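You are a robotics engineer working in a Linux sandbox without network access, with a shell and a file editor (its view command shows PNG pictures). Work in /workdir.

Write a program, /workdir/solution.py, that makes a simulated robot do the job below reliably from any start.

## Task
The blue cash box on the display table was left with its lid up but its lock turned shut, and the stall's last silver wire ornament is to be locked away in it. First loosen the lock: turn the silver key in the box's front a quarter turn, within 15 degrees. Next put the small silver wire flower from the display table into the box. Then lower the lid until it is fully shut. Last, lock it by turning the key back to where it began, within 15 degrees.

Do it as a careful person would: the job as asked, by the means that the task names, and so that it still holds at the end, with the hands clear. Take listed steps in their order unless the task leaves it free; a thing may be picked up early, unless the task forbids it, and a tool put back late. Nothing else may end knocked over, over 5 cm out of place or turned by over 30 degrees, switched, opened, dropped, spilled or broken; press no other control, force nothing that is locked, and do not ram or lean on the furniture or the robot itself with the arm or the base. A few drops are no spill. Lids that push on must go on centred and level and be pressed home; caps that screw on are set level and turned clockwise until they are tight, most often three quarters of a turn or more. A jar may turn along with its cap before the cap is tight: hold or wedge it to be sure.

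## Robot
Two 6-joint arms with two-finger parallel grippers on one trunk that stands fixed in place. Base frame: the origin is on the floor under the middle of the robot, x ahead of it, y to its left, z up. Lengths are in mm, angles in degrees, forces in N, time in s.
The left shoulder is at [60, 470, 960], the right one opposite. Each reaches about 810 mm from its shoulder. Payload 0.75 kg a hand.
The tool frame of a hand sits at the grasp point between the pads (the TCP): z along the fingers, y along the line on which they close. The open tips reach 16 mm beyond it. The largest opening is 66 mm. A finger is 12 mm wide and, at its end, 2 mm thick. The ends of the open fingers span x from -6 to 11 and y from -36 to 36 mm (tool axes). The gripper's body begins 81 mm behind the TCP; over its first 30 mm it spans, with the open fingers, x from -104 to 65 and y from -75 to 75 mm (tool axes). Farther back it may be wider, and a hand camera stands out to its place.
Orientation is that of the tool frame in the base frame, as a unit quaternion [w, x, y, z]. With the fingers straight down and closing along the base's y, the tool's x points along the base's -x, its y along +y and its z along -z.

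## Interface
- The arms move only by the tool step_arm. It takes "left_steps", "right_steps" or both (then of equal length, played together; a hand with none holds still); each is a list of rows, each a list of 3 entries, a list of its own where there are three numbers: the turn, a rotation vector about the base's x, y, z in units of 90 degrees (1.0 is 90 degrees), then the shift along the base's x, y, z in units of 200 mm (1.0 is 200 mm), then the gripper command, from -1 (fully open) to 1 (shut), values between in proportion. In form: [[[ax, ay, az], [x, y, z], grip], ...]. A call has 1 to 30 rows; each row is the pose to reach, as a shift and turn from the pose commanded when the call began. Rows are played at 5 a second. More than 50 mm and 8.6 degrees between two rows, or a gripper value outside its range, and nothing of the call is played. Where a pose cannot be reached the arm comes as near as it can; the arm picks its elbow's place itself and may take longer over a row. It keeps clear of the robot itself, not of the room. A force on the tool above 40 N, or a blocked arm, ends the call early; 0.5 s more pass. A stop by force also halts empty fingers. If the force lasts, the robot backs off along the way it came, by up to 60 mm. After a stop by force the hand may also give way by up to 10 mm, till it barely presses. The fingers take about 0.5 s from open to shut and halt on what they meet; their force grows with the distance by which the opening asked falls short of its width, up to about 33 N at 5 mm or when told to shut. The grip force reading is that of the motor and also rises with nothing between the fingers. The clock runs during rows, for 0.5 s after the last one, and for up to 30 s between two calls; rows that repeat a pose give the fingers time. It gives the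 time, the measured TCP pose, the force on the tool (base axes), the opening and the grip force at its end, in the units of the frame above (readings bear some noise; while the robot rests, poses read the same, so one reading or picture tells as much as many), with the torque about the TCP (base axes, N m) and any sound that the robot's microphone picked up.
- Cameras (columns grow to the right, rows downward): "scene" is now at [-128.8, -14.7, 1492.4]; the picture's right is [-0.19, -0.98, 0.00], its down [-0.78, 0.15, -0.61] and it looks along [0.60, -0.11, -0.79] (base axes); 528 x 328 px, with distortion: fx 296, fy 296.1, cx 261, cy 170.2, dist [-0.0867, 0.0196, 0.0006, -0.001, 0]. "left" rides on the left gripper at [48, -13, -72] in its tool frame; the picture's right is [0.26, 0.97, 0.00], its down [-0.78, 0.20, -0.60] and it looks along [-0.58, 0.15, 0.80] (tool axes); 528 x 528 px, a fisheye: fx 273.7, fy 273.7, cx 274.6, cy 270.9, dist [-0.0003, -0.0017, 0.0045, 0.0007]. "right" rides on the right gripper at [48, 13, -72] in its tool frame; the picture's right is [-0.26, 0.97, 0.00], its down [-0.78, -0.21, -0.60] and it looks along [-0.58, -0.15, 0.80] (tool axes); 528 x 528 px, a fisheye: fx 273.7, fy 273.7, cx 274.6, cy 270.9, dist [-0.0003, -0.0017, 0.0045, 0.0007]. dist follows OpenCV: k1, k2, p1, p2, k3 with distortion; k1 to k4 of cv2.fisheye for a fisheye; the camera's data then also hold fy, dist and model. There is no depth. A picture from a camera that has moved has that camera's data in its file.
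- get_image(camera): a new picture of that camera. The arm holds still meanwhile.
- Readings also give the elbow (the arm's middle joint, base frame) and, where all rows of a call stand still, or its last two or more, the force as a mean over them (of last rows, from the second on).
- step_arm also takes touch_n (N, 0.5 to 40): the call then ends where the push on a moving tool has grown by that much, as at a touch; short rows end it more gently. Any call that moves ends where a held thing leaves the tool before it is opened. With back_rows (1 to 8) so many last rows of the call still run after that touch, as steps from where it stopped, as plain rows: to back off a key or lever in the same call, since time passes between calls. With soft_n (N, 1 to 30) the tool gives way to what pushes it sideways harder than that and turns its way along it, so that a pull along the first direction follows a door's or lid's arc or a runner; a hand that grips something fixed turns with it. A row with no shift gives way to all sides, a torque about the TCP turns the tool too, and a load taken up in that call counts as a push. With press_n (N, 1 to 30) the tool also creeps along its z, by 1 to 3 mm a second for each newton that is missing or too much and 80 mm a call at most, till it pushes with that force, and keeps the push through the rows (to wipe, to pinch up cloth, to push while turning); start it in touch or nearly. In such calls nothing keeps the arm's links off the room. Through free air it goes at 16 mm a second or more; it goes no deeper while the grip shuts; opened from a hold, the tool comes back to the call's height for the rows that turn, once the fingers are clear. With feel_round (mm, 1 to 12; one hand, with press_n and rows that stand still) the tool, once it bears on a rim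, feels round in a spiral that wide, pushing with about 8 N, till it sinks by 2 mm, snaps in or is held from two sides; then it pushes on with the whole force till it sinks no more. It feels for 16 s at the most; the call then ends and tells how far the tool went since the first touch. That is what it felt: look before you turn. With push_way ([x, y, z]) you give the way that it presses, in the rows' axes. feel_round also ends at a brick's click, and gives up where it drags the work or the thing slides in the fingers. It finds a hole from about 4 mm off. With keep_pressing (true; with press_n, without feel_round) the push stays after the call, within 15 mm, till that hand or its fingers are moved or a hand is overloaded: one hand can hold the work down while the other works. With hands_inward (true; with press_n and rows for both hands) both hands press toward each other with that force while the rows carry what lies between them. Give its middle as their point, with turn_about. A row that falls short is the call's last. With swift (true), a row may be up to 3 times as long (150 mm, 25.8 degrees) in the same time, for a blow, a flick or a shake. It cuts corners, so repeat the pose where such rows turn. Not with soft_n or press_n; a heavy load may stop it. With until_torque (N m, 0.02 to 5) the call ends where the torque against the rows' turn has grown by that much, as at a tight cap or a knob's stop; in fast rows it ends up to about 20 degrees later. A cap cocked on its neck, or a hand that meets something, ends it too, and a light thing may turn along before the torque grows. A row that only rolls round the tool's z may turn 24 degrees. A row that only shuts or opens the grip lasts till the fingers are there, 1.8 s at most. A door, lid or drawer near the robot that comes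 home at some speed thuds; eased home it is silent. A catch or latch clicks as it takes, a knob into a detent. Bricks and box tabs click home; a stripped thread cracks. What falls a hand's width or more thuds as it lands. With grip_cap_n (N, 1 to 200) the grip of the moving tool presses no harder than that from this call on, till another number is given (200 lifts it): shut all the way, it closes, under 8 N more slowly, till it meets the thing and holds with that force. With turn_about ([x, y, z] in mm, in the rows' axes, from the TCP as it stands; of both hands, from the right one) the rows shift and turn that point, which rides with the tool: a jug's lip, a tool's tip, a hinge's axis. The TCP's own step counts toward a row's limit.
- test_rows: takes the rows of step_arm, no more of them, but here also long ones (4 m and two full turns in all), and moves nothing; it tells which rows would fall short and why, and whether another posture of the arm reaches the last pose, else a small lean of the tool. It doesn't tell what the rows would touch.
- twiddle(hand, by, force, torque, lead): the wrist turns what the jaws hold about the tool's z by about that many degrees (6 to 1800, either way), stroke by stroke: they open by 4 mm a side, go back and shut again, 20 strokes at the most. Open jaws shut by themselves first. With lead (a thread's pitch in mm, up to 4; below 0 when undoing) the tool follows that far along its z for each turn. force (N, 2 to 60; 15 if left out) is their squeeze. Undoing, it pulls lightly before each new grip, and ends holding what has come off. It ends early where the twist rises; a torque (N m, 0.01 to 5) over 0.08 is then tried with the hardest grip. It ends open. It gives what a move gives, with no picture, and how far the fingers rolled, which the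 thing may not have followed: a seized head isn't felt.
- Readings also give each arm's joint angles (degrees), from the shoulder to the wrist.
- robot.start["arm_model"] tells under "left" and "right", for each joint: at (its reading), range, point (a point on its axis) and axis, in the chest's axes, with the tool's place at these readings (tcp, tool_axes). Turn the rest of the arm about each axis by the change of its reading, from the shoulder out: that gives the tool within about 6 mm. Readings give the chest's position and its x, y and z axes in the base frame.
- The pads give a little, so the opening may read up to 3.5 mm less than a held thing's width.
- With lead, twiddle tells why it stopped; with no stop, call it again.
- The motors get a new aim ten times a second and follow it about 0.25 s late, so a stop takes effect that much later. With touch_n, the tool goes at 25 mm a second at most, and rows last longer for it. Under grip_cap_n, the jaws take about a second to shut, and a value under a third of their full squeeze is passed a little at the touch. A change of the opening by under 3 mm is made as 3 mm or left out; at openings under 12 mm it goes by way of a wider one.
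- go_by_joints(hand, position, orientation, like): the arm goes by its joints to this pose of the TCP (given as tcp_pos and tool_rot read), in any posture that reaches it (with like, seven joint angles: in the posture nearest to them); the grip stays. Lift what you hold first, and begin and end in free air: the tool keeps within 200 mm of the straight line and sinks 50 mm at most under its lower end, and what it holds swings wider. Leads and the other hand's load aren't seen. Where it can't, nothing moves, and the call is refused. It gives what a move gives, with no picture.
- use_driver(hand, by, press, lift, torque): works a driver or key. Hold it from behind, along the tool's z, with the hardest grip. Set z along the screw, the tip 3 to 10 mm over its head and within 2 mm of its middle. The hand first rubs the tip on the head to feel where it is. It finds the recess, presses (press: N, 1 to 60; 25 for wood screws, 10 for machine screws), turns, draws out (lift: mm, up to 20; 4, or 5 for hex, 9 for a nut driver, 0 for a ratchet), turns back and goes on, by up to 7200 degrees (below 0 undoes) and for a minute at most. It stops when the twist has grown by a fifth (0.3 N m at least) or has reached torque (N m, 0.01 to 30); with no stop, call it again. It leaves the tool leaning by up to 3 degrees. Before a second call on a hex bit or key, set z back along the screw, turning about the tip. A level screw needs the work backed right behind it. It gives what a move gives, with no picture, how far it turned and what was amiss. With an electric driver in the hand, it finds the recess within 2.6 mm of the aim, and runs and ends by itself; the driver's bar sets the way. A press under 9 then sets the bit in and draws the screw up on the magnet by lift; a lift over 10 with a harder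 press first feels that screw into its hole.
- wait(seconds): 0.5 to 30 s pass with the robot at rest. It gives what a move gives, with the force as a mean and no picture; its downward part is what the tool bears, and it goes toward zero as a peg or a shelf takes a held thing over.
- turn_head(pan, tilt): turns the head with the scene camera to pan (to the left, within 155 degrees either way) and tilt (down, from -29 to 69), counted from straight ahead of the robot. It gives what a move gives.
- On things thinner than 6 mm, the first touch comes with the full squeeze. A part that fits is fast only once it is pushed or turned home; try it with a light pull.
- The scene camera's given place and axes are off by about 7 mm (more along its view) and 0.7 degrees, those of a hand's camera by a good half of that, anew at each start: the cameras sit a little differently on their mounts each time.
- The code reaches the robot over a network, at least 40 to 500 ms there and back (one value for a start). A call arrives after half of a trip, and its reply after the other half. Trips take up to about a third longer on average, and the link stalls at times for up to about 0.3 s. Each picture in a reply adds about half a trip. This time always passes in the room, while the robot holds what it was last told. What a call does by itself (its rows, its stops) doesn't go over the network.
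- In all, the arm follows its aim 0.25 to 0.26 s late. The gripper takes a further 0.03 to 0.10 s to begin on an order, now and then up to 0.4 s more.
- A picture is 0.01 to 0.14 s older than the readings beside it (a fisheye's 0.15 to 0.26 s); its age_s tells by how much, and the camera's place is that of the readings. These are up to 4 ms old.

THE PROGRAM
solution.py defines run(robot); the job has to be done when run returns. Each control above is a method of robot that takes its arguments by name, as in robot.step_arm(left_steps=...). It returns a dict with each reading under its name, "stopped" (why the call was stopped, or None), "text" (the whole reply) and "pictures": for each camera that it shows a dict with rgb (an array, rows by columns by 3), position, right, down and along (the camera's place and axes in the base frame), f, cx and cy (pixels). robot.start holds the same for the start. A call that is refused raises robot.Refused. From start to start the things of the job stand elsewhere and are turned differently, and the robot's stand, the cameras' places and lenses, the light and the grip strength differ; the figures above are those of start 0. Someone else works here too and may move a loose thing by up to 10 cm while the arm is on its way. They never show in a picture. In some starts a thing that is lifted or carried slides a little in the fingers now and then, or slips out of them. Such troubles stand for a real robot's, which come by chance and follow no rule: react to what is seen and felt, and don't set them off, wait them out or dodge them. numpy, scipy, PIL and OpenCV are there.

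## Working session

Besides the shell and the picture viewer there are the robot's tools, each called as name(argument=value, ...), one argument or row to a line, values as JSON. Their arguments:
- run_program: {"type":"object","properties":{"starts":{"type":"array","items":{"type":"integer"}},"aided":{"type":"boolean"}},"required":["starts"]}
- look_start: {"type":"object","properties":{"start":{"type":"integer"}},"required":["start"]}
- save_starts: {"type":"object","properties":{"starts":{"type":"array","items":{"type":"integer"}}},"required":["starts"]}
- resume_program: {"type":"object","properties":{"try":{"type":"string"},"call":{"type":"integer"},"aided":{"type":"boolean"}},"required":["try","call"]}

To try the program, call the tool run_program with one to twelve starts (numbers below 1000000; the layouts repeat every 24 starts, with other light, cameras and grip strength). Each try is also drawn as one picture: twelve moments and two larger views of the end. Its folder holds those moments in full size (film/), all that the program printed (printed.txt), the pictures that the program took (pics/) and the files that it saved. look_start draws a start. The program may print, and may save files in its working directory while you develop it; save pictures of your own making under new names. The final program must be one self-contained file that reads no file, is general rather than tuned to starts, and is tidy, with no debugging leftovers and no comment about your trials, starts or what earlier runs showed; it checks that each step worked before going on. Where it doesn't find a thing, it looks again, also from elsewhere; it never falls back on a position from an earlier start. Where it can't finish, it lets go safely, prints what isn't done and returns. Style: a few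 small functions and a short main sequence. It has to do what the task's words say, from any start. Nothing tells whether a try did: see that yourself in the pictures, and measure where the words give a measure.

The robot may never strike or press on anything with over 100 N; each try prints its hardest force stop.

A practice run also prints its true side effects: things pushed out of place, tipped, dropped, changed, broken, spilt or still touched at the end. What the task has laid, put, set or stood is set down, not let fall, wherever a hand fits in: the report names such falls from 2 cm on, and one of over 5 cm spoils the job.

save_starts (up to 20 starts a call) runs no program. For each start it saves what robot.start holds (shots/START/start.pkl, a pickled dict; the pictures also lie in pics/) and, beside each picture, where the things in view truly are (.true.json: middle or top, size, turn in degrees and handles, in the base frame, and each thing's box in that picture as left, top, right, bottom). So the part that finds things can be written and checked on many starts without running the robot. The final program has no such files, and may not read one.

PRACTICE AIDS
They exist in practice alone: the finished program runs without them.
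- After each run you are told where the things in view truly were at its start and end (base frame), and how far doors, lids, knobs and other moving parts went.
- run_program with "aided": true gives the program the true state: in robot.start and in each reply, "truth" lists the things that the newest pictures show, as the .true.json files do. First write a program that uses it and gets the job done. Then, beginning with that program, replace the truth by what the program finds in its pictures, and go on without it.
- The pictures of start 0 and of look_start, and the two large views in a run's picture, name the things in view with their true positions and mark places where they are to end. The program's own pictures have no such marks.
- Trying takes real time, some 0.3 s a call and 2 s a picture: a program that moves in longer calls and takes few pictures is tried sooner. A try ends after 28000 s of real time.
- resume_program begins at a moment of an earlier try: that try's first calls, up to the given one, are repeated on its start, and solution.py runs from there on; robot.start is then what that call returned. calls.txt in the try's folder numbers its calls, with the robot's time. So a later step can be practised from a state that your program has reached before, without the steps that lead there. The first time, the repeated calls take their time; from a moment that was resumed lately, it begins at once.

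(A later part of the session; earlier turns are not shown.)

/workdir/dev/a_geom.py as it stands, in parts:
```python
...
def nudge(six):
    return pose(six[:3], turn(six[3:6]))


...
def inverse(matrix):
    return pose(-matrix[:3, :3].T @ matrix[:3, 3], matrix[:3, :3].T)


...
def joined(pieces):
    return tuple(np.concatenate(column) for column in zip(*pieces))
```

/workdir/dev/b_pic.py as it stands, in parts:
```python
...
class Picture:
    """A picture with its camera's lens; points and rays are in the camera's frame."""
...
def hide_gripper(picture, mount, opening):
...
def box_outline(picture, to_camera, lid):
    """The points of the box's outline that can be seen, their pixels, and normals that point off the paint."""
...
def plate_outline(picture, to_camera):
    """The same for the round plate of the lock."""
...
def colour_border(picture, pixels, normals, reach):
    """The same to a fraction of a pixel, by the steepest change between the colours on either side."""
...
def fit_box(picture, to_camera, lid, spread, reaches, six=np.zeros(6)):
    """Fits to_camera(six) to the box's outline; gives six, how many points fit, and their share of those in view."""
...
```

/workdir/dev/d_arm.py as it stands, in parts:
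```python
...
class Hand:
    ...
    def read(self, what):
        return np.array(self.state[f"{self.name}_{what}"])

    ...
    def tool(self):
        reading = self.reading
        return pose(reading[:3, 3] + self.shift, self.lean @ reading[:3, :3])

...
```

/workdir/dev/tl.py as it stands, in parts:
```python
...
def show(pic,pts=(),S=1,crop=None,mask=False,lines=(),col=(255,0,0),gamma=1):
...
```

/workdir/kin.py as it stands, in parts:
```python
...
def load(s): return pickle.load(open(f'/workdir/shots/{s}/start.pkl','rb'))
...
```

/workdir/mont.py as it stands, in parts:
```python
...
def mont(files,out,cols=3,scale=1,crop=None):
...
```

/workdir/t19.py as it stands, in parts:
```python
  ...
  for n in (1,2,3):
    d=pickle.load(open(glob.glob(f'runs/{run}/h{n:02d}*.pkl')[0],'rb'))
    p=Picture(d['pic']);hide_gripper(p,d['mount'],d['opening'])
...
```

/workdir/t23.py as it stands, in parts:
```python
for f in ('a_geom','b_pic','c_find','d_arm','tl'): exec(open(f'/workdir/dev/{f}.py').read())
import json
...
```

View /workdir/view/a.png

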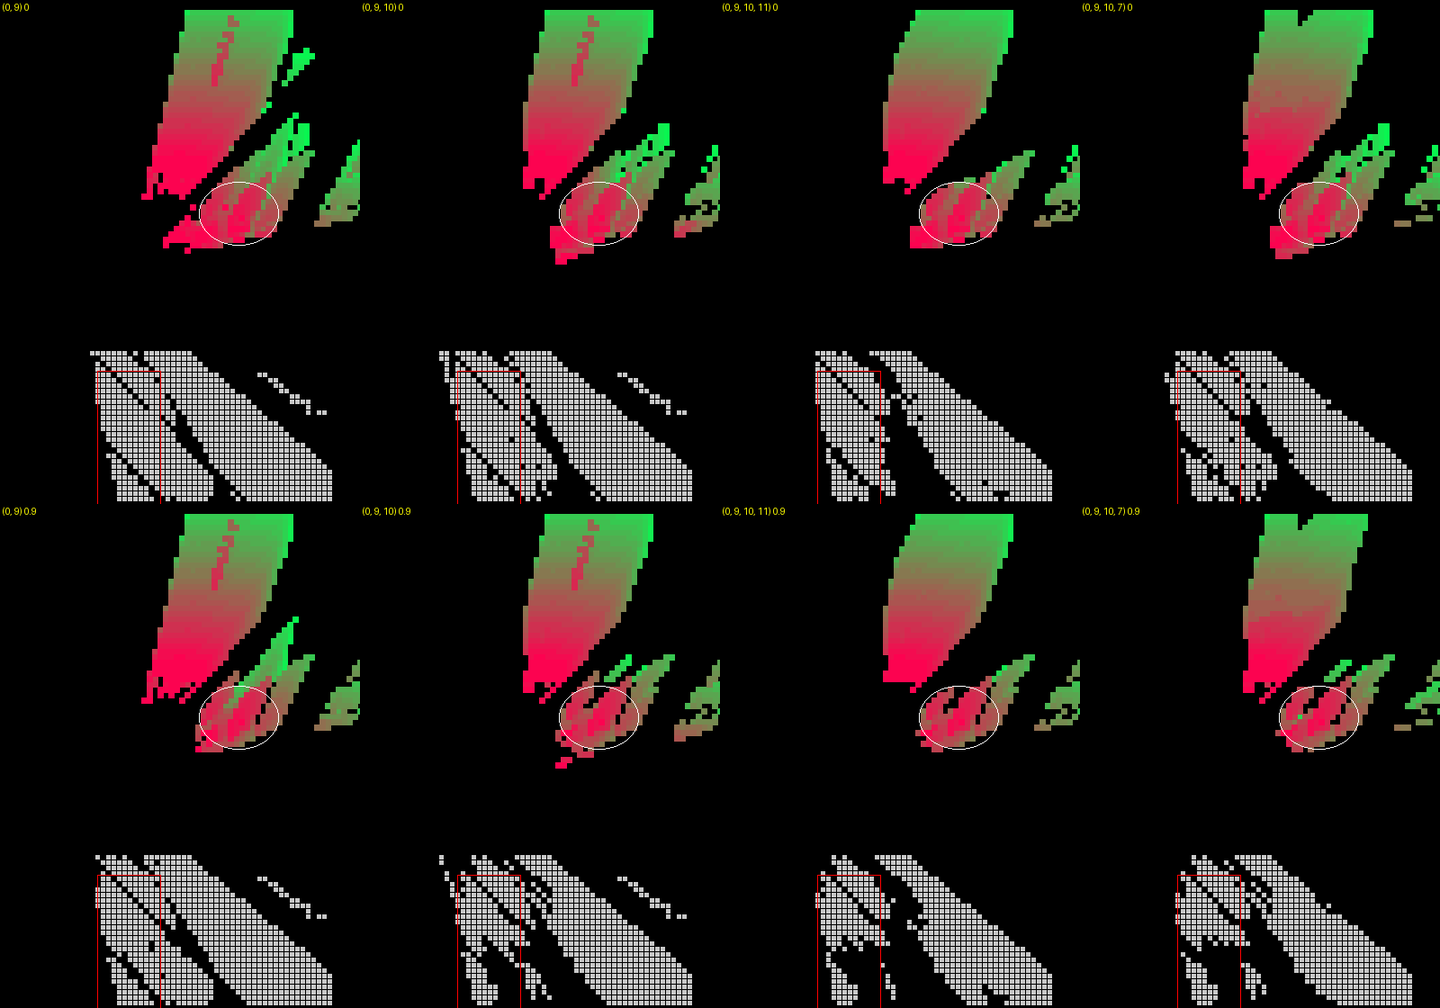

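```bash
cd /workdir && cat > t24.py <<'EOF'
for f in ('a_geom','b_pic','c_find','d_arm','tl'): exec(open(f'/workdir/dev/{f}.py').read())
out=[]
for run,n in (('016_start52',38),('016_start52',39),('016_start52',40),('016_start50',23),('016_start50',24),('016_start50',26)):
    h=pickle.load(open(glob.glob(f'runs/{run}/h{n:02d}*')[0],'rb'));p=Picture(h['pic']);hide_gripper(p,h['mount'],h['opening']);tool=h['tool']
    tc=lambda s:inverse(tool@nudge(s)@h['mount'])@h['box']
    six,c,sh=fit_box(p,tc,h['lid'],np.repeat([14.,5.],3),(50,30,18,10,6,3,2));print(six,c,sh)
    pts,px,nr=joined([box_outline(p,tc(six),h['lid']),plate_outline(p,tc(six))])
    tg,fd=colour_border(p,px,nr,2);good=fd&(np.linalg.norm(tg-px,axis=1)<1)
    im=Image.fromarray(show(p,px[~good],gamma=.8));D=ImageDraw.Draw(im)
    for u,v in px[good]: D.ellipse([u-1,v-1,u+1,v+1],fill=(0,255,0))
    out.append(np.array(im))
mont(out,'view/a.png',3,1)
EOF
python3 t24.py
```

```text
[-3.25  2.15 -9.87  0.7   1.05  1.19] 99 0.7557251908396947
[ 9.32 -4.69  1.11 -0.26 -2.54  0.21] 84 0.6176470588235294
[ 0.84 -0.71  2.15 -0.31 -0.34 -0.51] 46 0.5679012345679012
[-1.58 -1.65  1.79 -0.44 -0.58  1.  ] 132 0.7213114754098361
[10.38 -5.2  -7.14 -3.02  0.08  0.19] 98 0.620253164556962
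[-0.82 -2.04 -0.62 -1.36  0.6   0.36] 120 0.8275862068965517
```

View /workdir/view/a.png

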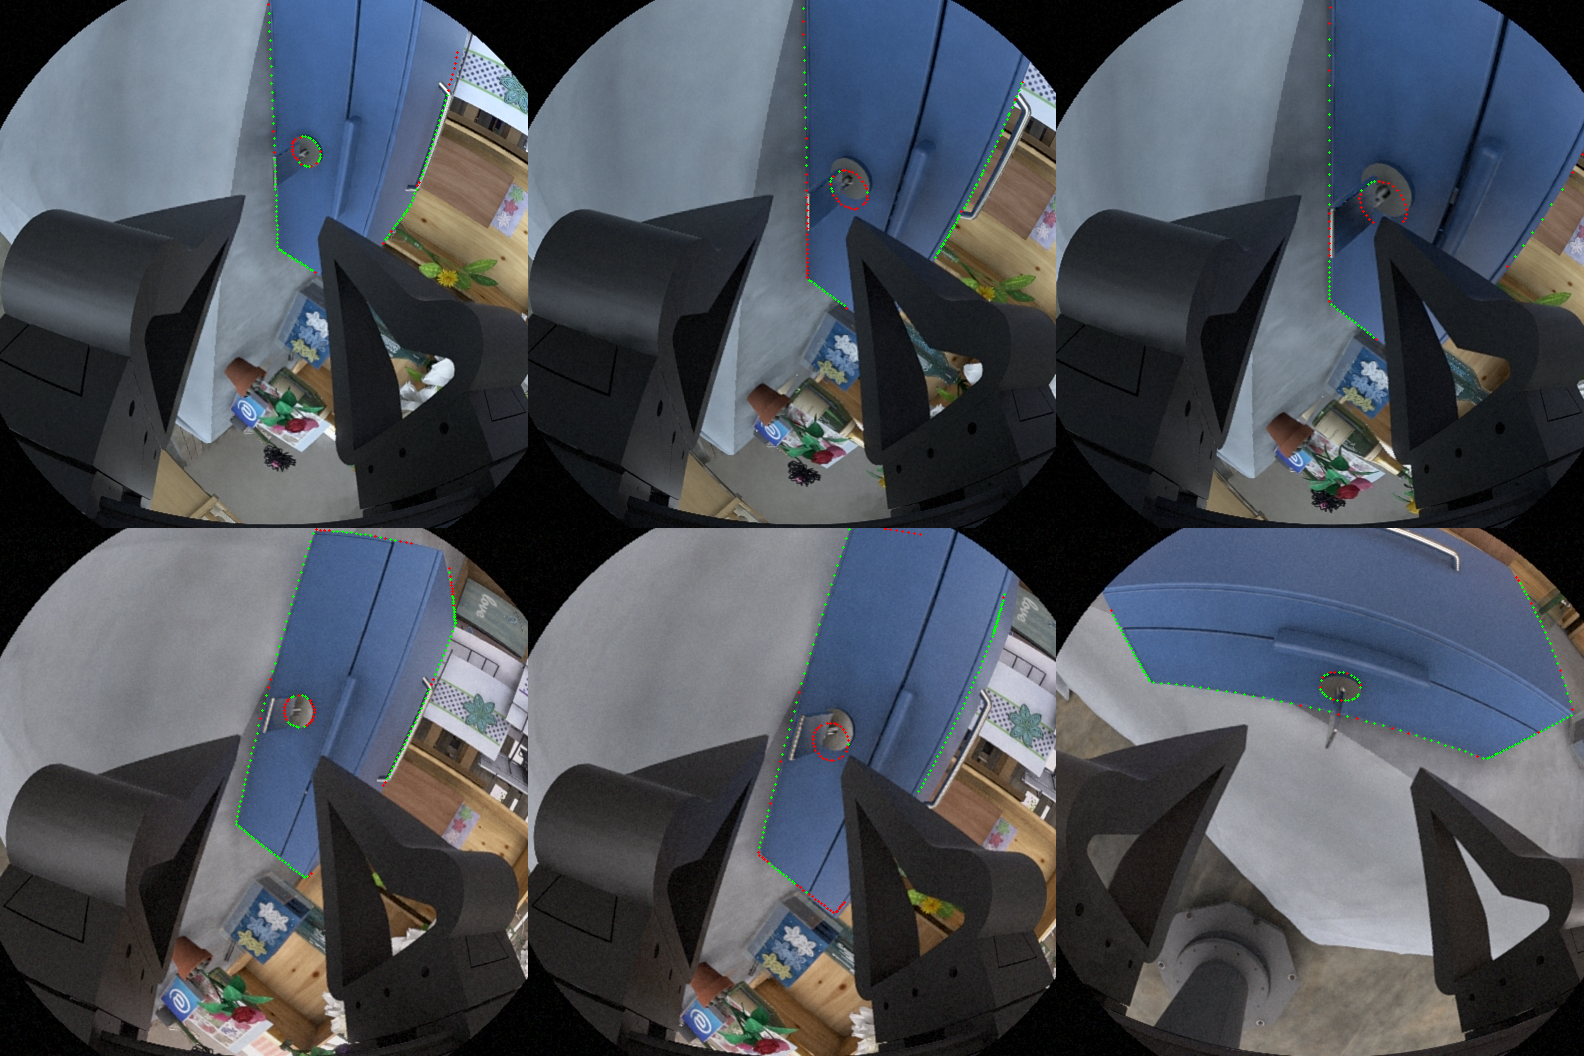

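```bash
cd /workdir; cat mk.sh; wc -l dev/*.py; cat dev/a_geom.py dev/b_pic.py
```

```text
# mk.sh [final]: builds solution.py
if [ "$1" = final ]; then cat dev/a_geom.py dev/b_pic.py dev/c_find.py dev/d_arm.py dev/e_plan.py dev/f_main.py > solution.py
else cat dev/a_geom.py dev/b_pic.py dev/c_find.py dev/d_arm.py dev/e_plan.py dev/f_main.py dev/dbg.py $1 > solution.py; fi
  127 dev/a_geom.py
  256 dev/b_pic.py
   52 dev/c_find.py
  223 dev/d_arm.py
  186 dev/d_arm_old.py
   44 dev/dbg.py
    8 dev/e0.py
   30 dev/e1.py
   11 dev/e2.py
   19 dev/e3.py
    7 dev/e4.py
   28 dev/e5.py
   10 dev/e6.py
   15 dev/e7.py
  155 dev/e_plan.py
  187 dev/f_main.py
   44 dev/lib0.py
   18 dev/tl.py
   52 dev/vis0.py
 1472 total
"""Unlock the cash box, put the wire flower in, lower the lid and lock the box again.

The arms' readings are several degrees off, so every approach is steered by the hand's camera: the camera is
placed on the hand by the outline of the fingers, and the hand is placed in the room by the outline of the box.
Poses are 4 x 4 matrices; lengths are in mm and angles in degrees.
"""
import cv2
import numpy as np
from scipy import ndimage
from scipy.optimize import differential_evolution, least_squares
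from scipy.spatial.transform import Rotation

X, Y, Z = np.eye(3)
TABLE_Z = 740.0
OPENING = 66.0
PLAY = np.array([0.17, 1.2, 0.45, 0.2, 0.2, 0.2])  # how far each joint trails its command

# The box's frame: origin under its middle, x from the key to the hinge, y to the left, z up.
BOX_LOW, BOX_HIGH = np.array([-85.0, -125.0, 0.0]), np.array([85.0, 125.0, 52.8])
WALL, FLOOR = 2.0, 3.0
HINGE = np.array([85.0, 0.0, 54.0])
LID_LOW, LID_HIGH = np.array([-170.0, -125.0, -1.2]), np.array([0.0, 125.0, 30.0])  # from the hinge, when shut
LIP_LOW, LIP_HIGH = np.array([-184.0, -35.0, 3.5]), np.array([-170.0, 35.0, 7.5])
LID_OPEN = 105.0
KEY = np.array([-85.0, 0.0, 30.0])  # where the key's axis meets the box's front
PLATE_RADIUS, PLATE_HEIGHT = 10.5, 3.3
FLOWER_MIDDLE, FOOT_RADIUS = 24.0, 19.0  # the height of the middle of its head; the size of its foot

# A finger in the tool frame, y counted outward from half the opening: its outline as the hand's camera sees it,
# and further points that enclose the rest of it.
FINGER_OUTLINE = np.array([[15.4, 17.8, -20.0], [7.9, 2.3, 16.5], [7.9, 0.1, 16.5], [-1.7, 0.0, 16.3],
                           [-24.0, 6.25, -45.0]])
FINGER_HULL = np.array([[29.0, 3.0, -46.0], [29.0, 32.0, -46.0], [26.0, 32.0, -70.0], [-28.0, 6.0, -75.0]])
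FINGER_SECTIONS = np.array([[-70, -28, 26, 32], [-46, -24, 29, 32], [-20, -15, 15.4, 18], [16.5, -1.7, 7.9, 2.3]])
GRIPPER_BLOCKS = [[[-22, -75, -92], [22, 75, -70]], [[22, -33, -88], [65, 33, -62]],
                  [[-104, -21, -125], [-60, 21, -85]], [[-60, -35, -200], [40, 35, -92]]]
TIP = np.array([3.0, 0.0, 16.4])
POSTURE = np.array([50.0, 35.0, 80.0, -55.0, 50.0, -80.0])  # the joints of either arm over the table, roughly


class Failure(Exception):
    """A step could not be done."""


# ---------------------------------------------------------------- geometry

def unit(v):
    return v / np.linalg.norm(v, axis=-1, keepdims=True)


def pose(position=(0, 0, 0), axes=np.eye(3)):
    matrix = np.eye(4)
    matrix[:3, :3], matrix[:3, 3] = axes, position
    return matrix


def turn(vector):
    return Rotation.from_rotvec(vector, degrees=True).as_matrix()


def turn_between(a, b):
    """The rotation vector that takes pose a's axes to pose b's."""
    return Rotation.from_matrix(b[:3, :3] @ a[:3, :3].T).as_rotvec(degrees=True)


def distance(a, b):
    """How far two poses are apart, a degree counting as a millimetre."""
    return np.hypot(np.linalg.norm((a - b)[:3, 3]), np.linalg.norm(turn_between(a, b)))


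def nudge(six):
    return pose(six[:3], turn(six[3:6]))


def turn_about(point, vector):
    return pose(point) @ pose(axes=turn(vector)) @ pose(-np.asarray(point))


def inverse(matrix):
    return pose(-matrix[:3, :3].T @ matrix[:3, 3], matrix[:3, :3].T)


def apply(matrix, points):
    return np.asarray(points) @ matrix[:3, :3].T + matrix[:3, 3]


def in_steps(poses, stride):
    """The poses, with so many between them that no step is over stride mm or a fifth of that in degrees."""
    steps = [poses[0]]
    for a, b in zip(poses, poses[1:]):
        shift, rotation = (b - a)[:3, 3], turn_between(a, b)
        count = int(np.ceil(max(np.linalg.norm(shift), 5 * np.linalg.norm(rotation), 1e-6) / stride))
        steps += [pose(a[:3, 3] + shift * part, turn(rotation * part) @ a[:3, :3])
                  for part in np.arange(1, count + 1) / count]
    return steps


def tool_axes(along, camera_side):
    z = unit(np.asarray(along, float))
    x = unit(camera_side - z * (z @ camera_side))
    return np.column_stack([x, np.cross(z, x), z])


def heading(bearing, pitch=0.0):
    """The direction with this bearing that points down by pitch."""
    return turn(Z * bearing) @ turn(Y * pitch) @ X


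def bearing_of(vector):
    return np.degrees(np.arctan2(vector[1], vector[0]))


def on_level(origin, rays, height):
    """Where rays meet the level plane at this height."""
    return origin + rays * (height - origin[2]) / rays[..., 2:]


def line_samples(a, b, count):
    """Points along a line, without its ends, and its direction at each."""
    points = a + (b - a) * ((np.arange(count) + 0.5) / count)[:, None]
    return points, np.tile(unit(b - a), (count, 1))


def joined(pieces):
    return tuple(np.concatenate(column) for column in zip(*pieces))


# ---------------------------------------------------------------- pictures

class Picture:
    """A picture with its camera's lens; points and rays are in the camera's frame."""

    def __init__(self, data):
        self.rgb = data["rgb"].astype(np.float32)
        self.fisheye = data["model"] == "fisheye"
        self.focal, self.centre = np.array([data["f"], data["fy"]]), np.array([data["cx"], data["cy"]])
        self.dist = np.asarray(data["dist"], float)
        axes = Rotation.from_matrix(np.column_stack([data["right"], data["down"], data["along"]]))
        self.place = pose(data["position"], axes.as_matrix())
        self.smooth = cv2.GaussianBlur(self.rgb, (0, 0), 0.9)
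        self.bright = self.smooth.max(axis=2)
        rows, columns = np.indices(self.bright.shape)
        self.free = np.ones(self.bright.shape, np.uint8)
        if self.fisheye:
            self.free[np.hypot(columns - self.centre[0], rows - self.centre[1]) > 290] = 0
        red, green, blue = np.moveaxis(self.smooth, 2, 0)
        tint = (blue - red) / (blue + red + 12)
        cloth = (np.abs(tint - 0.03) < 0.14) & (self.bright > np.percentile(self.bright, 60))
        self.tint = tint - np.median(tint[cloth])
        self.blue = np.clip((self.tint - 0.13) / 0.06, -1, 1)  # 1 on the box's paint, -1 off it
        self.blue[green > blue] = -1
        hue = np.log(self.smooth + 15)
        hue -= hue.mean(axis=2, keepdims=True)
        self.colour = np.linalg.norm(hue - np.median(hue[cloth], axis=0), axis=2)  # how unlike the grey cloth

    def project(self, points):
        x, y, z = np.moveaxis(points, -1, 0)
        k = self.dist
        if self.fisheye:
            radius = np.maximum(np.hypot(x, y), 1e-9)
            t = np.arctan2(radius, z)
            scale = t * (1 + np.polyval([k[3], k[2], k[1], k[0], 0], np.minimum(t, 1.5) ** 2)) / radius
            flat = [x * scale, y * scale]
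        else:
            x, y = x / z, y / z
            r2 = x * x + y * y
            scale = 1 + np.polyval([k[4], k[1], k[0], 0], r2)
            flat = [x * scale + 2 * k[2] * x * y + k[3] * (r2 + 2 * x * x),
                    y * scale + 2 * k[3] * x * y + k[2] * (r2 + 2 * y * y)]
        return np.stack(flat, axis=-1) * self.focal + self.centre

    def rays(self, pixels):
        flat = ((np.asarray(pixels, float) - self.centre) / self.focal).reshape(-1, 1, 2)
        undistort = cv2.fisheye.undistortPoints if self.fisheye else cv2.undistortPoints
        flat = undistort(flat, np.eye(3), self.dist).reshape(np.shape(pixels))
        return unit(np.concatenate([flat, np.ones(flat.shape[:-1] + (1,))], axis=-1))

    def edge_pixels(self, to_camera, points, directions):
        """Where points of edges lie in the picture, and the edges' normals there."""
        pixels = self.project(apply(to_camera, points))
        along = unit(self.project(apply(to_camera, points + 0.1 * directions)) - pixels + 1e-12)
        return pixels, np.stack([-along[..., 1], along[..., 0]], axis=-1)

    def is_free(self, pixels):
        return ndimage.map_coordinates(self.free, [pixels[..., 1], pixels[..., 0]], order=0) > 0

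    def hide(self, points, margin):
        """Marks the hull of these points as not to be looked at."""
        hull = cv2.convexHull(np.clip(self.project(points), -2000, 2000).astype(np.int32))
        cv2.fillConvexPoly(self.free, hull, 0)
        cv2.polylines(self.free, [hull], True, 0, 2 * margin)


def sample(image, pixels):
    return ndimage.map_coordinates(image, [pixels[..., 1], pixels[..., 0]], order=1, mode="nearest")


def profiles(pixels, normals, offsets):
    return pixels[:, None] + normals[:, None] * offsets[:, None]


def strongest_step(image, pixels, normals, reach, least):
    """Seeks the steepest rise of the image along each normal; gives its pixel and whether there is one."""
    offsets = np.arange(-reach, reach + 0.1, 0.25)
    rise = (sample(image, profiles(pixels, normals, offsets + 1))
            - sample(image, profiles(pixels, normals, offsets - 1)))
    best = rise.argmax(axis=1)
    found = (rise.max(axis=1) > least) & (best > 0) & (best < len(offsets) - 1)
    return pixels + normals * offsets[best, None], found


def fit_edges(picture, to_camera, six, points, targets, normals, spread, tolerance):
    """The six numbers, held to zero by spread, with which to_camera(six) lays the points on the found edges."""
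    def misses(values):
        across = ((picture.project(apply(to_camera(values), points)) - targets) * normals).sum(axis=1)
        return np.concatenate([np.arctan(across / tolerance), 0.5 * values / spread])
    result = least_squares(misses, six, x_scale=spread, max_nfev=12)
    return result.x, np.abs(result.fun[:len(points)]) < np.pi / 4


# ---------------------------------------------------------------- finding the fingers

def finger_points(points, side, opening):
    return (points + Y * opening / 2) * [1, side, 1]


def find_mount(picture, given, opening):
    """The camera's true pose in the tool frame, from the open fingers' outline, and the share of it that fits."""
    pieces = []
    for side in (-1, 1):
        corners = finger_points(FINGER_OUTLINE, side, opening)
        for first, count in ((0, 12), (2, 6), (3, 24)):
            points, directions = line_samples(corners[first], corners[first + 1], count)
            pieces.append((points, directions * side))
    points, directions = joined(pieces)

    def to_camera(six):
        return inverse(pose(six[:3]) @ given @ pose(axes=turn(six[3:])))

    shifts = np.mgrid[-12:12.1:1.2, -12:12.1:1.2, -12:12.1:1.2].reshape(3, -1).T
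    pixels, normals = picture.edge_pixels(inverse(given), points - shifts[:, None], directions)
    light = np.log(picture.bright + 10)
    contrast = np.clip(sample(light, pixels + 3 * normals) - sample(light, pixels - 3 * normals), -0.6, 0.6)
    six = np.concatenate([shifts[contrast.mean(axis=1).argmax()], np.zeros(3)])
    for reach in (6, 4, 2.5):
        pixels, normals = picture.edge_pixels(to_camera(six), points, directions)
        targets, found = strongest_step(picture.bright, pixels, normals, reach, 12)
        six, good = fit_edges(picture, to_camera, six, points[found], targets[found], normals[found],
                              np.repeat([4.0, 0.25], 3), reach / 3)
    return inverse(to_camera(six)), good.sum() / len(points)


def hide_gripper(picture, mount, opening):
    to_camera = inverse(mount)
    for side in (-1, 1):
        outline, hull = finger_points(FINGER_OUTLINE, side, opening), finger_points(FINGER_HULL, side, opening)
        picture.hide(apply(to_camera, outline), 4)
        picture.hide(apply(to_camera, np.vstack([outline[[0, 4]], hull])), 6)
    picture.free[int(picture.centre[1]) + 165:] = 0


# ---------------------------------------------------------------- finding the box

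def lid_pose(angle):
    return pose(HINGE, turn(Y * angle))


def box_blocks(lid):
    """The box as blocks, each a pose in the box's frame and two corners; lid is its angle, or None to leave it out."""
    blocks = [(pose(), BOX_LOW, BOX_HIGH)]
    if lid is not None:
        blocks += [(lid_pose(lid), LID_LOW, LID_HIGH), (lid_pose(lid), LIP_LOW, LIP_HIGH)]
    return blocks


def hit_distance(blocks, origin, rays):
    """How far each ray goes before it meets a block; infinite where it meets none."""
    nearest = np.full(rays.shape[:-1], np.inf)
    for place, low, high in blocks:
        start, way = apply(inverse(place), origin), rays @ place[:3, :3] + 1e-12
        a, b = (low - start) / way, (high - start) / way
        enter, leave = np.minimum(a, b).max(axis=-1), np.maximum(a, b).min(axis=-1)
        nearest = np.where((enter < leave) & (enter > 0), np.minimum(nearest, enter), nearest)
    return nearest


def block_edges(blocks):
    pieces = []
    for place, low, high in blocks:
        for axis, way in enumerate(np.eye(3)):
            for corner in np.ndindex(2, 2):
                a = np.where(np.insert(corner, axis, 0), high, low)
                length = (high - low)[axis]
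                count = max(1, int(length / (3 if length < 100 else 6)))
                pieces.append(line_samples(apply(place, a), apply(place, a + way * length), count))
    return joined(pieces)


def box_outline(picture, to_camera, lid):
    """The points of the box's outline that can be seen, their pixels, and normals that point off the paint."""
    blocks, camera = box_blocks(lid), inverse(to_camera)
    points, directions = block_edges(blocks)
    pixels, normals = picture.edge_pixels(to_camera, points, directions)
    seen = picture.is_free(pixels) & (np.linalg.norm((points - HINGE)[:, ::2], axis=1) > 4)
    points, pixels, normals = points[seen], pixels[seen], normals[seen]
    if len(points):
        rays = picture.rays(profiles(pixels, normals, np.array([-0.7, 0.7]))) @ camera[:3, :3].T
        before, behind = np.isfinite(hit_distance(blocks, camera[:3, 3], rays)).T
        rim = before != behind
        points, pixels, normals = points[rim], pixels[rim], (normals * np.where(before, 1, -1)[:, None])[rim]
    return points, pixels, normals


def plate_outline(picture, to_camera):
    """The same for the round plate of the lock."""
    angles = np.radians(np.arange(0, 360, 12))
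    outward = np.column_stack([0 * angles, np.cos(angles), np.sin(angles)])
    towards_camera = inverse(to_camera)[:3, 3] - KEY
    far_side = outward @ towards_camera < 0
    points = KEY + outward * PLATE_RADIUS - X * PLATE_HEIGHT * far_side[:, None]
    pixels, normals = picture.edge_pixels(to_camera, points, np.cross(X, outward))
    normals *= np.sign(((pixels.mean(axis=0) - pixels) * normals).sum(axis=1))[:, None]
    seen = picture.is_free(pixels) & (-unit(towards_camera)[0] > 0.35)
    return points[seen], pixels[seen], normals[seen]


def paint_border(picture, pixels, normals, reach):
    """Seeks, as far as reach along each normal, where the box's paint ends."""
    depth = int(np.clip(reach / 2, 3, 12))
    offsets = np.arange(-reach - depth, reach + depth + 1.0)
    line = profiles(pixels, normals, offsets)
    total = np.cumsum(sample(picture.blue, line) * picture.is_free(line), axis=1)
    step = (2 * total[:, depth:-depth] - total[:, :-2 * depth] - total[:, 2 * depth:]) / (2 * depth)
    offsets = offsets[depth:-depth] + 0.5
    best = (step - 0.25 * np.abs(offsets) / reach).argmax(axis=1)
    return pixels + normals * offsets[best, None], step[np.arange(len(best)), best] > 0.6


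def colour_border(picture, pixels, normals, reach):
    """The same to a fraction of a pixel, by the steepest change between the colours on either side."""
    offsets = np.arange(-reach - 1, reach + 1.1, 0.25)
    line = profiles(pixels, normals, offsets)
    colours = np.stack([sample(picture.smooth[..., channel], line) for channel in range(3)], axis=-1)
    change = ((colours[:, 8:] - colours[:, :-8]) * unit(colours[:, -1:] - colours[:, :1] + 1e-6)).sum(axis=2)
    best = change.argmax(axis=1)
    tints = sample(picture.tint, line[:, [0, -1]])
    found = (tints[:, 0] - tints[:, 1] > 0.07) & (best > 0) & (best < change.shape[1] - 1)
    return pixels + normals * offsets[4 + best, None], found & picture.is_free(line).all(axis=1)


def fit_box(picture, to_camera, lid, spread, reaches, six=np.zeros(6)):
    """Fits to_camera(six) to the box's outline; gives six, how many points fit, and their share of those in view."""
    good = points = np.zeros(0)
    for reach in reaches:
        outline = [box_outline(picture, to_camera(six), lid)]
        if reach <= 6 and picture.fisheye:
            outline.append(plate_outline(picture, to_camera(six)))
        points, pixels, normals = joined(outline)
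        if len(points) < 12:
            return six, 0, 0.0
        targets, found = (paint_border if reach > 3 else colour_border)(picture, pixels, normals, reach)
        six, good = fit_edges(picture, to_camera, six, points[found], targets[found], normals[found], spread,
                              max(reach / 3, 0.9))
    return six, int(good.sum()), good.sum() / len(points)


def find_box(picture, lid, bearings):
    """The box's pose on the table from the scene camera's picture, or None, and how well it fits."""
    _, _, stats, middles = cv2.connectedComponentsWithStats((picture.blue > 0).astype(np.uint8))
    paint = np.array([45.0, 0, 70]) if lid > 45 else np.array([0, 0, 50.0])  # about the middle of what shows
    best, most = None, 0
    for blob in 1 + np.argsort(-stats[1:, cv2.CC_STAT_AREA])[:3]:
        ray = picture.place[:3, :3] @ picture.rays(middles[blob])
        if ray[2] > -0.2:
            continue
        middle = on_level(picture.place[:3, 3], ray, TABLE_Z + paint[2])
        for bearing in bearings:
            guess = pose(middle, turn(Z * bearing)) @ pose(-paint)
            six, count, share = fit_box(picture, lambda s: inverse(picture.place) @ guess @ nudge(s), lid,
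                                        np.array([60, 60, 0.05, 0.05, 0.05, 25]), (18, 12, 8, 5, 3, 2))
            if count * share > most and share > 0.55:
                best, most = guess @ nudge(six * [1, 1, 0, 0, 0, 1]), count * share
    return best, most
```

```bash
cd /workdir; cat dev/c_find.py dev/d_arm.py
```

```text
# ---------------------------------------------------------------- finding the flower, what stands by it, and the key

def mean_within(image, inner, outer):
    """The image's mean over a ring round each pixel."""
    radius = np.hypot(*np.mgrid[-outer:outer + 1, -outer:outer + 1])
    ring = ((radius >= inner) & (radius <= outer)).astype(np.float32)
    return cv2.filter2D(image.astype(np.float32), -1, ring / ring.sum(), borderType=cv2.BORDER_CONSTANT)


def top_view(picture, to_camera, middle, reach):
    """A level millimetre grid through the flower's head: its points, their pixels, lightness and thin lines."""
    x, y = np.mgrid[-reach:reach + 1.0, -reach:reach + 1.0]
    points = np.stack([middle[0] + x, middle[1] + y, np.full_like(x, TABLE_Z + FLOWER_MIDDLE)], axis=-1)
    pixels = picture.project(apply(to_camera, points))
    light = np.clip(60 * np.log(sample(picture.bright, pixels) / 8 + 1), 0, 255).astype(np.uint8)
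    return points, pixels, light, picture.is_free(pixels) & (cv2.absdiff(light, cv2.medianBlur(light, 11)) > 6)


def find_flower(picture, to_camera, middle, reach):
    """The flower, a knot of colourless wire with bare cloth round it: its foot and its head's bearing, or None."""
    points, pixels, light, wire = top_view(picture, to_camera, middle, reach + 42)
    seen = picture.is_free(pixels)
    coloured = ndimage.binary_dilation(seen & (sample(picture.colour, pixels) > 0.3), iterations=3)
    if not (seen & ~coloured).any():
        return None
    dark = seen & (cv2.medianBlur(light, 15) < np.percentile(light[seen & ~coloured], 70) - 30)
    wire &= ~coloured & ~dark
    around = mean_within(seen, 33, 42)
    bare = 1 - mean_within(np.maximum(3 * wire, coloured | dark), 33, 42) / (around + 0.01)
    possible = (bare > 0.55) & (around > 0.3) & (mean_within(coloured, 0, 30) < 0.2)
    score = (mean_within(wire, 0, 22) * bare * possible)[42:-42, 42:-42]
    if score.max() < 0.08:
        return None
    best = points[42:-42, 42:-42].reshape(-1, 3)[score.argmax()]
    own = points[wire & (np.linalg.norm(points - best, axis=-1) < 32)][:, :2]
    axes = np.linalg.eigh(np.cov(own.T))[1]
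    centre = axes @ np.percentile(own @ axes, [4, 96], axis=0).mean(axis=0)
    return np.append(centre, TABLE_Z), bearing_of(axes[:, 1])


def find_clutter(views, middle):
    """The points of the space over the table, round middle, that look coloured from every side that sees them."""
    points = np.mgrid[-220:221:8.0, -220:221:8.0, 8:170:8.0].reshape(3, -1).T + [middle[0], middle[1], TABLE_Z]
    filled, witnesses = np.ones(len(points), bool), np.zeros(len(points))
    for picture, to_camera in views:
        pixels = picture.project(apply(to_camera, points))
        seen = picture.is_free(pixels)
        filled &= ~seen | (sample(cv2.dilate(picture.colour, np.ones((3, 3))), pixels) > 0.3)
        witnesses += seen
    return points[filled & (witnesses > 1)]
# ---------------------------------------------------------------- the arms

class Kinematics:
    """An arm's joints as robot.start tells them."""
    MOVING = [0, 1, 3, 4, 5, 6]

    def __init__(self, start, name):
        model = start["arm_model"][name]
        chest = pose(start["chest position"], np.array(start["chest axes"]).T)
        self.zero = np.array(model["at"])[self.MOVING]
        self.low, self.high = np.array(model["range"])[self.MOVING].T
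        self.points = apply(chest, np.array(model["point"])[self.MOVING])
        self.axes = unit(np.array(model["axis"])[self.MOVING] @ chest[:3, :3].T)
        self.tool = chest @ pose(model["tcp"], Rotation.from_matrix(np.array(model["tool_axes"]).T).as_matrix())

    def forward(self, joints):
        """The tool's pose, and each joint's point and axis."""
        carried, points, axes = np.eye(4), [], []
        for point, axis, rotation in zip(self.points, self.axes, turn(self.axes * (joints - self.zero)[:, None])):
            points.append(apply(carried, point))
            axes.append(carried[:3, :3] @ axis)
            carried = carried @ pose(point - rotation @ point, rotation)
        return carried @ self.tool, np.array(points), np.array(axes)

    def solve(self, target, near):
        """The joints next to near that reach the pose, or None."""
        joints = np.array(near, float)
        for _ in range(25):
            tool, points, axes = self.forward(joints)
            miss = np.concatenate([target[:3, 3] - tool[:3, 3], 3 * turn_between(tool, target)])
            if np.linalg.norm(miss) < 0.1:
                return joints
            jacobian = np.hstack([np.radians(np.cross(axes, tool[:3, 3] - points)), 3 * axes]).T
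            step = np.linalg.solve(jacobian.T @ jacobian + 0.02 * np.eye(6), jacobian.T @ miss)
            joints += step * min(1.0, 25 / np.abs(step).max())
        return None

    def room(self, joints):
        """How far the joints are from their limits, from a straight elbow and from a straight wrist."""
        if joints is None:
            return -np.inf
        return min((joints - self.low).min(), (self.high - joints).min(), (joints[2] - 32) / 2, (joints[4] - 10) / 2)


class Box:
    """Where the cash box stands, how far its lid is open and its key turned, and whether the flower may be in it."""

    def __init__(self, robot):
        self.robot, self.pose, self.lid, self.key, self.may_hold_flower = robot, None, LID_OPEN, 0.0, False

    def locate(self, lids=None):
        """Looks for the box with the scene camera, trying these angles of its lid; tells whether it was seen."""
        picture = Picture(self.robot.get_image(camera="scene")["pictures"]["scene"])
        bearings = range(-60, 61, 20) if self.pose is None else bearing_of(self.pose[:3, 0]) + np.array([-20, 0, 20])
        found, _, lid = max(((*find_box(picture, lid, bearings), lid) for lid in lids or [self.lid]),
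                            key=lambda fit: fit[1])
        if found is not None:
            self.pose, self.lid = found, lid
        return found is not None


class Hand:
    """One arm. Its poses are true ones: the readings, corrected by what its camera last saw of the box."""

    def __init__(self, robot, name, box):
        self.robot, self.name, self.box = robot, name, box
        self.side = 1 if name == "left" else -1
        self.state = robot.start
        self.arm = Kinematics(robot.start, name)
        self.shift, self.lean = np.zeros(3), np.eye(3)
        self.grip = OPENING
        self.slack = np.zeros(6)
        self.mount, self.clicked = None, False

    def read(self, what):
        return np.array(self.state[f"{self.name}_{what}"])

    @property
    def reading(self):
        return pose(self.read("tcp_pos"), Rotation.from_quat(np.roll(self.read("tool_rot"), -1)).as_matrix())

    @property
    def tool(self):
        reading = self.reading
        return pose(reading[:3, 3] + self.shift, self.lean @ reading[:3, :3])

    @property
    def joints(self):
        return self.read("joint angles")[Kinematics.MOVING]

    @property
    def opening(self):
        return float(self.read("gripper_width"))

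    def as_read(self, target):
        return pose(target[:3, 3] - self.shift, self.lean.T @ target[:3, :3])

    def joints_for(self, target):
        """The joints that reach the pose with the elbow up and the wrist bent down, or None."""
        joints = self.arm.solve(self.as_read(target), POSTURE)
        if joints is not None and joints[4] < 0:
            joints[3:] = joints[3:] * [1, -1, 1] + [180, 0, 180]
        return None if joints is None else (joints + 180) % 360 - 180

    def room_along(self, path):
        """The least room that the joints have on the way through these poses."""
        joints = self.joints_for(path[0])
        room = self.arm.room(joints)
        for step in path[1:]:
            if room < 0:
                break
            joints = self.arm.solve(self.as_read(step), joints)
            room = min(room, self.arm.room(joints))
        return room

    def call(self, control, **arguments):
        reply = getattr(self.robot, control)(**arguments)
        self.state = {**self.state, **reply}
        self.clicked |= "click" in reply["text"]
        return reply["stopped"]

    def take_up_play(self, change):
        """A joint trails its command by its play, on the side that it last came from."""
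        self.slack = np.clip(self.slack + 10 * change, -PLAY, PLAY)

    def aims(self, path):
        """The commands that take the tool along the path in spite of the play; the first is the present one."""
        joints, tool = self.joints, self.tool
        origin = self.arm.forward(joints)[0]
        aims = [self.arm.forward(joints + self.slack)[0]]
        for step in path:
            rotation = turn(self.lean.T @ turn_between(tool, step))
            reached = self.arm.solve(pose((origin + step - tool)[:3, 3], rotation @ origin[:3, :3]), joints)
            if reached is None:
                raise Failure(f"the {self.name} hand cannot reach where it should go")
            self.take_up_play(reached - joints)
            joints = reached
            aims.append(self.arm.forward(joints + self.slack)[0])
        return aims

    def play(self, aims, **options):
        """Plays a row for each aim after the first; gives why the arm was stopped, if it was."""
        for first in range(0, len(aims) - 1, 30):
            rows = [[(turn_between(aims[first], aim) / 90).tolist(), ((aim - aims[first])[:3, 3] / 200).tolist(),
                     1 - 2 * self.grip / OPENING] for aim in aims[first + 1:first + 31]]
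            stopped = self.call("step_arm", **{f"{self.name}_steps": rows}, **options)
            if stopped:
                return stopped
        return None

    def try_move(self, *targets, stride=30.0, **options):
        """Goes in straight lines through the poses; gives why the arm was stopped, if it was."""
        aims = self.aims(in_steps([self.tool, *targets], stride)[1:])
        return self.play(in_steps(aims, 42), **options)

    def move(self, *targets, stride=30.0):
        stopped = self.try_move(*targets, stride=stride)
        if stopped:
            raise Failure(f"the {self.name} hand was stopped ({stopped})")

    def settle(self, target, within=2.0, tries=3):
        """Makes up for what the joints' friction has left of the way."""
        for _ in range(tries):
            if distance(self.tool, target) < within:
                break
            self.move(target)

    def swing(self, target):
        """Goes by the joints, through free air, to the pose."""
        before, joints, aim = self.joints, self.joints_for(target), self.as_read(target)
        if self.arm.room(joints) < 0:
            raise Failure(f"the {self.name} hand cannot reach where it should go")
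        self.call("go_by_joints", hand=self.name, position=aim[:3, 3].tolist(), like=np.insert(joints, 2, 0).tolist(),
                  orientation=np.roll(Rotation.from_matrix(aim[:3, :3]).as_quat(), 1).tolist())
        self.take_up_play(self.joints - before)

    def set_grip(self, opening, force=200):
        self.grip = opening
        self.play([pose()] * (3 if opening else 6), grip_cap_n=force)

    def calibrate(self, data):
        picture = Picture(data)
        mount, share = find_mount(picture, inverse(self.reading) @ picture.place, self.opening)
        if share > 0.7:
            self.mount = mount
        return share > 0.7

    def photograph(self):
        picture = Picture(self.robot.get_image(camera=self.name)["pictures"][self.name])
        hide_gripper(picture, self.mount, self.opening)
        return picture

    def to_camera(self):
        """From the room to this hand's camera."""
        return inverse(self.tool @ self.mount)

    def match_box(self, picture, spread, reaches, least):
        """The tool's pose with which the box lies right in the picture, or None."""
        tool = self.tool
        six, count, share = fit_box(picture, lambda s: inverse(tool @ nudge(s) @ self.mount) @ self.box.pose,
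                                    self.box.lid, np.repeat(spread, 3), reaches)
        return tool @ nudge(six) if count >= least and share > 0.55 else None

    def correct(self, tool):
        reading = self.reading
        self.shift, self.lean = (tool - reading)[:3, 3], tool[:3, :3] @ reading[:3, :3].T

    def look(self):
        """Corrects the hand's pose by the box in a new picture; gives the picture.

        A large correction may mean that the box has been moved, which the scene camera decides.
        """
        picture = self.photograph()
        wide = ((14.0, 5.0), (50, 30, 18, 10, 6, 3, 2), 50)
        tool = self.match_box(picture, *wide)
        if (tool is None or distance(tool, self.tool) > 18) and self.box.locate():
            tool = self.match_box(picture, *wide)
        if tool is None:
            raise Failure(f"the {self.name} hand's camera does not find the box")
        self.correct(tool)
        return picture
```

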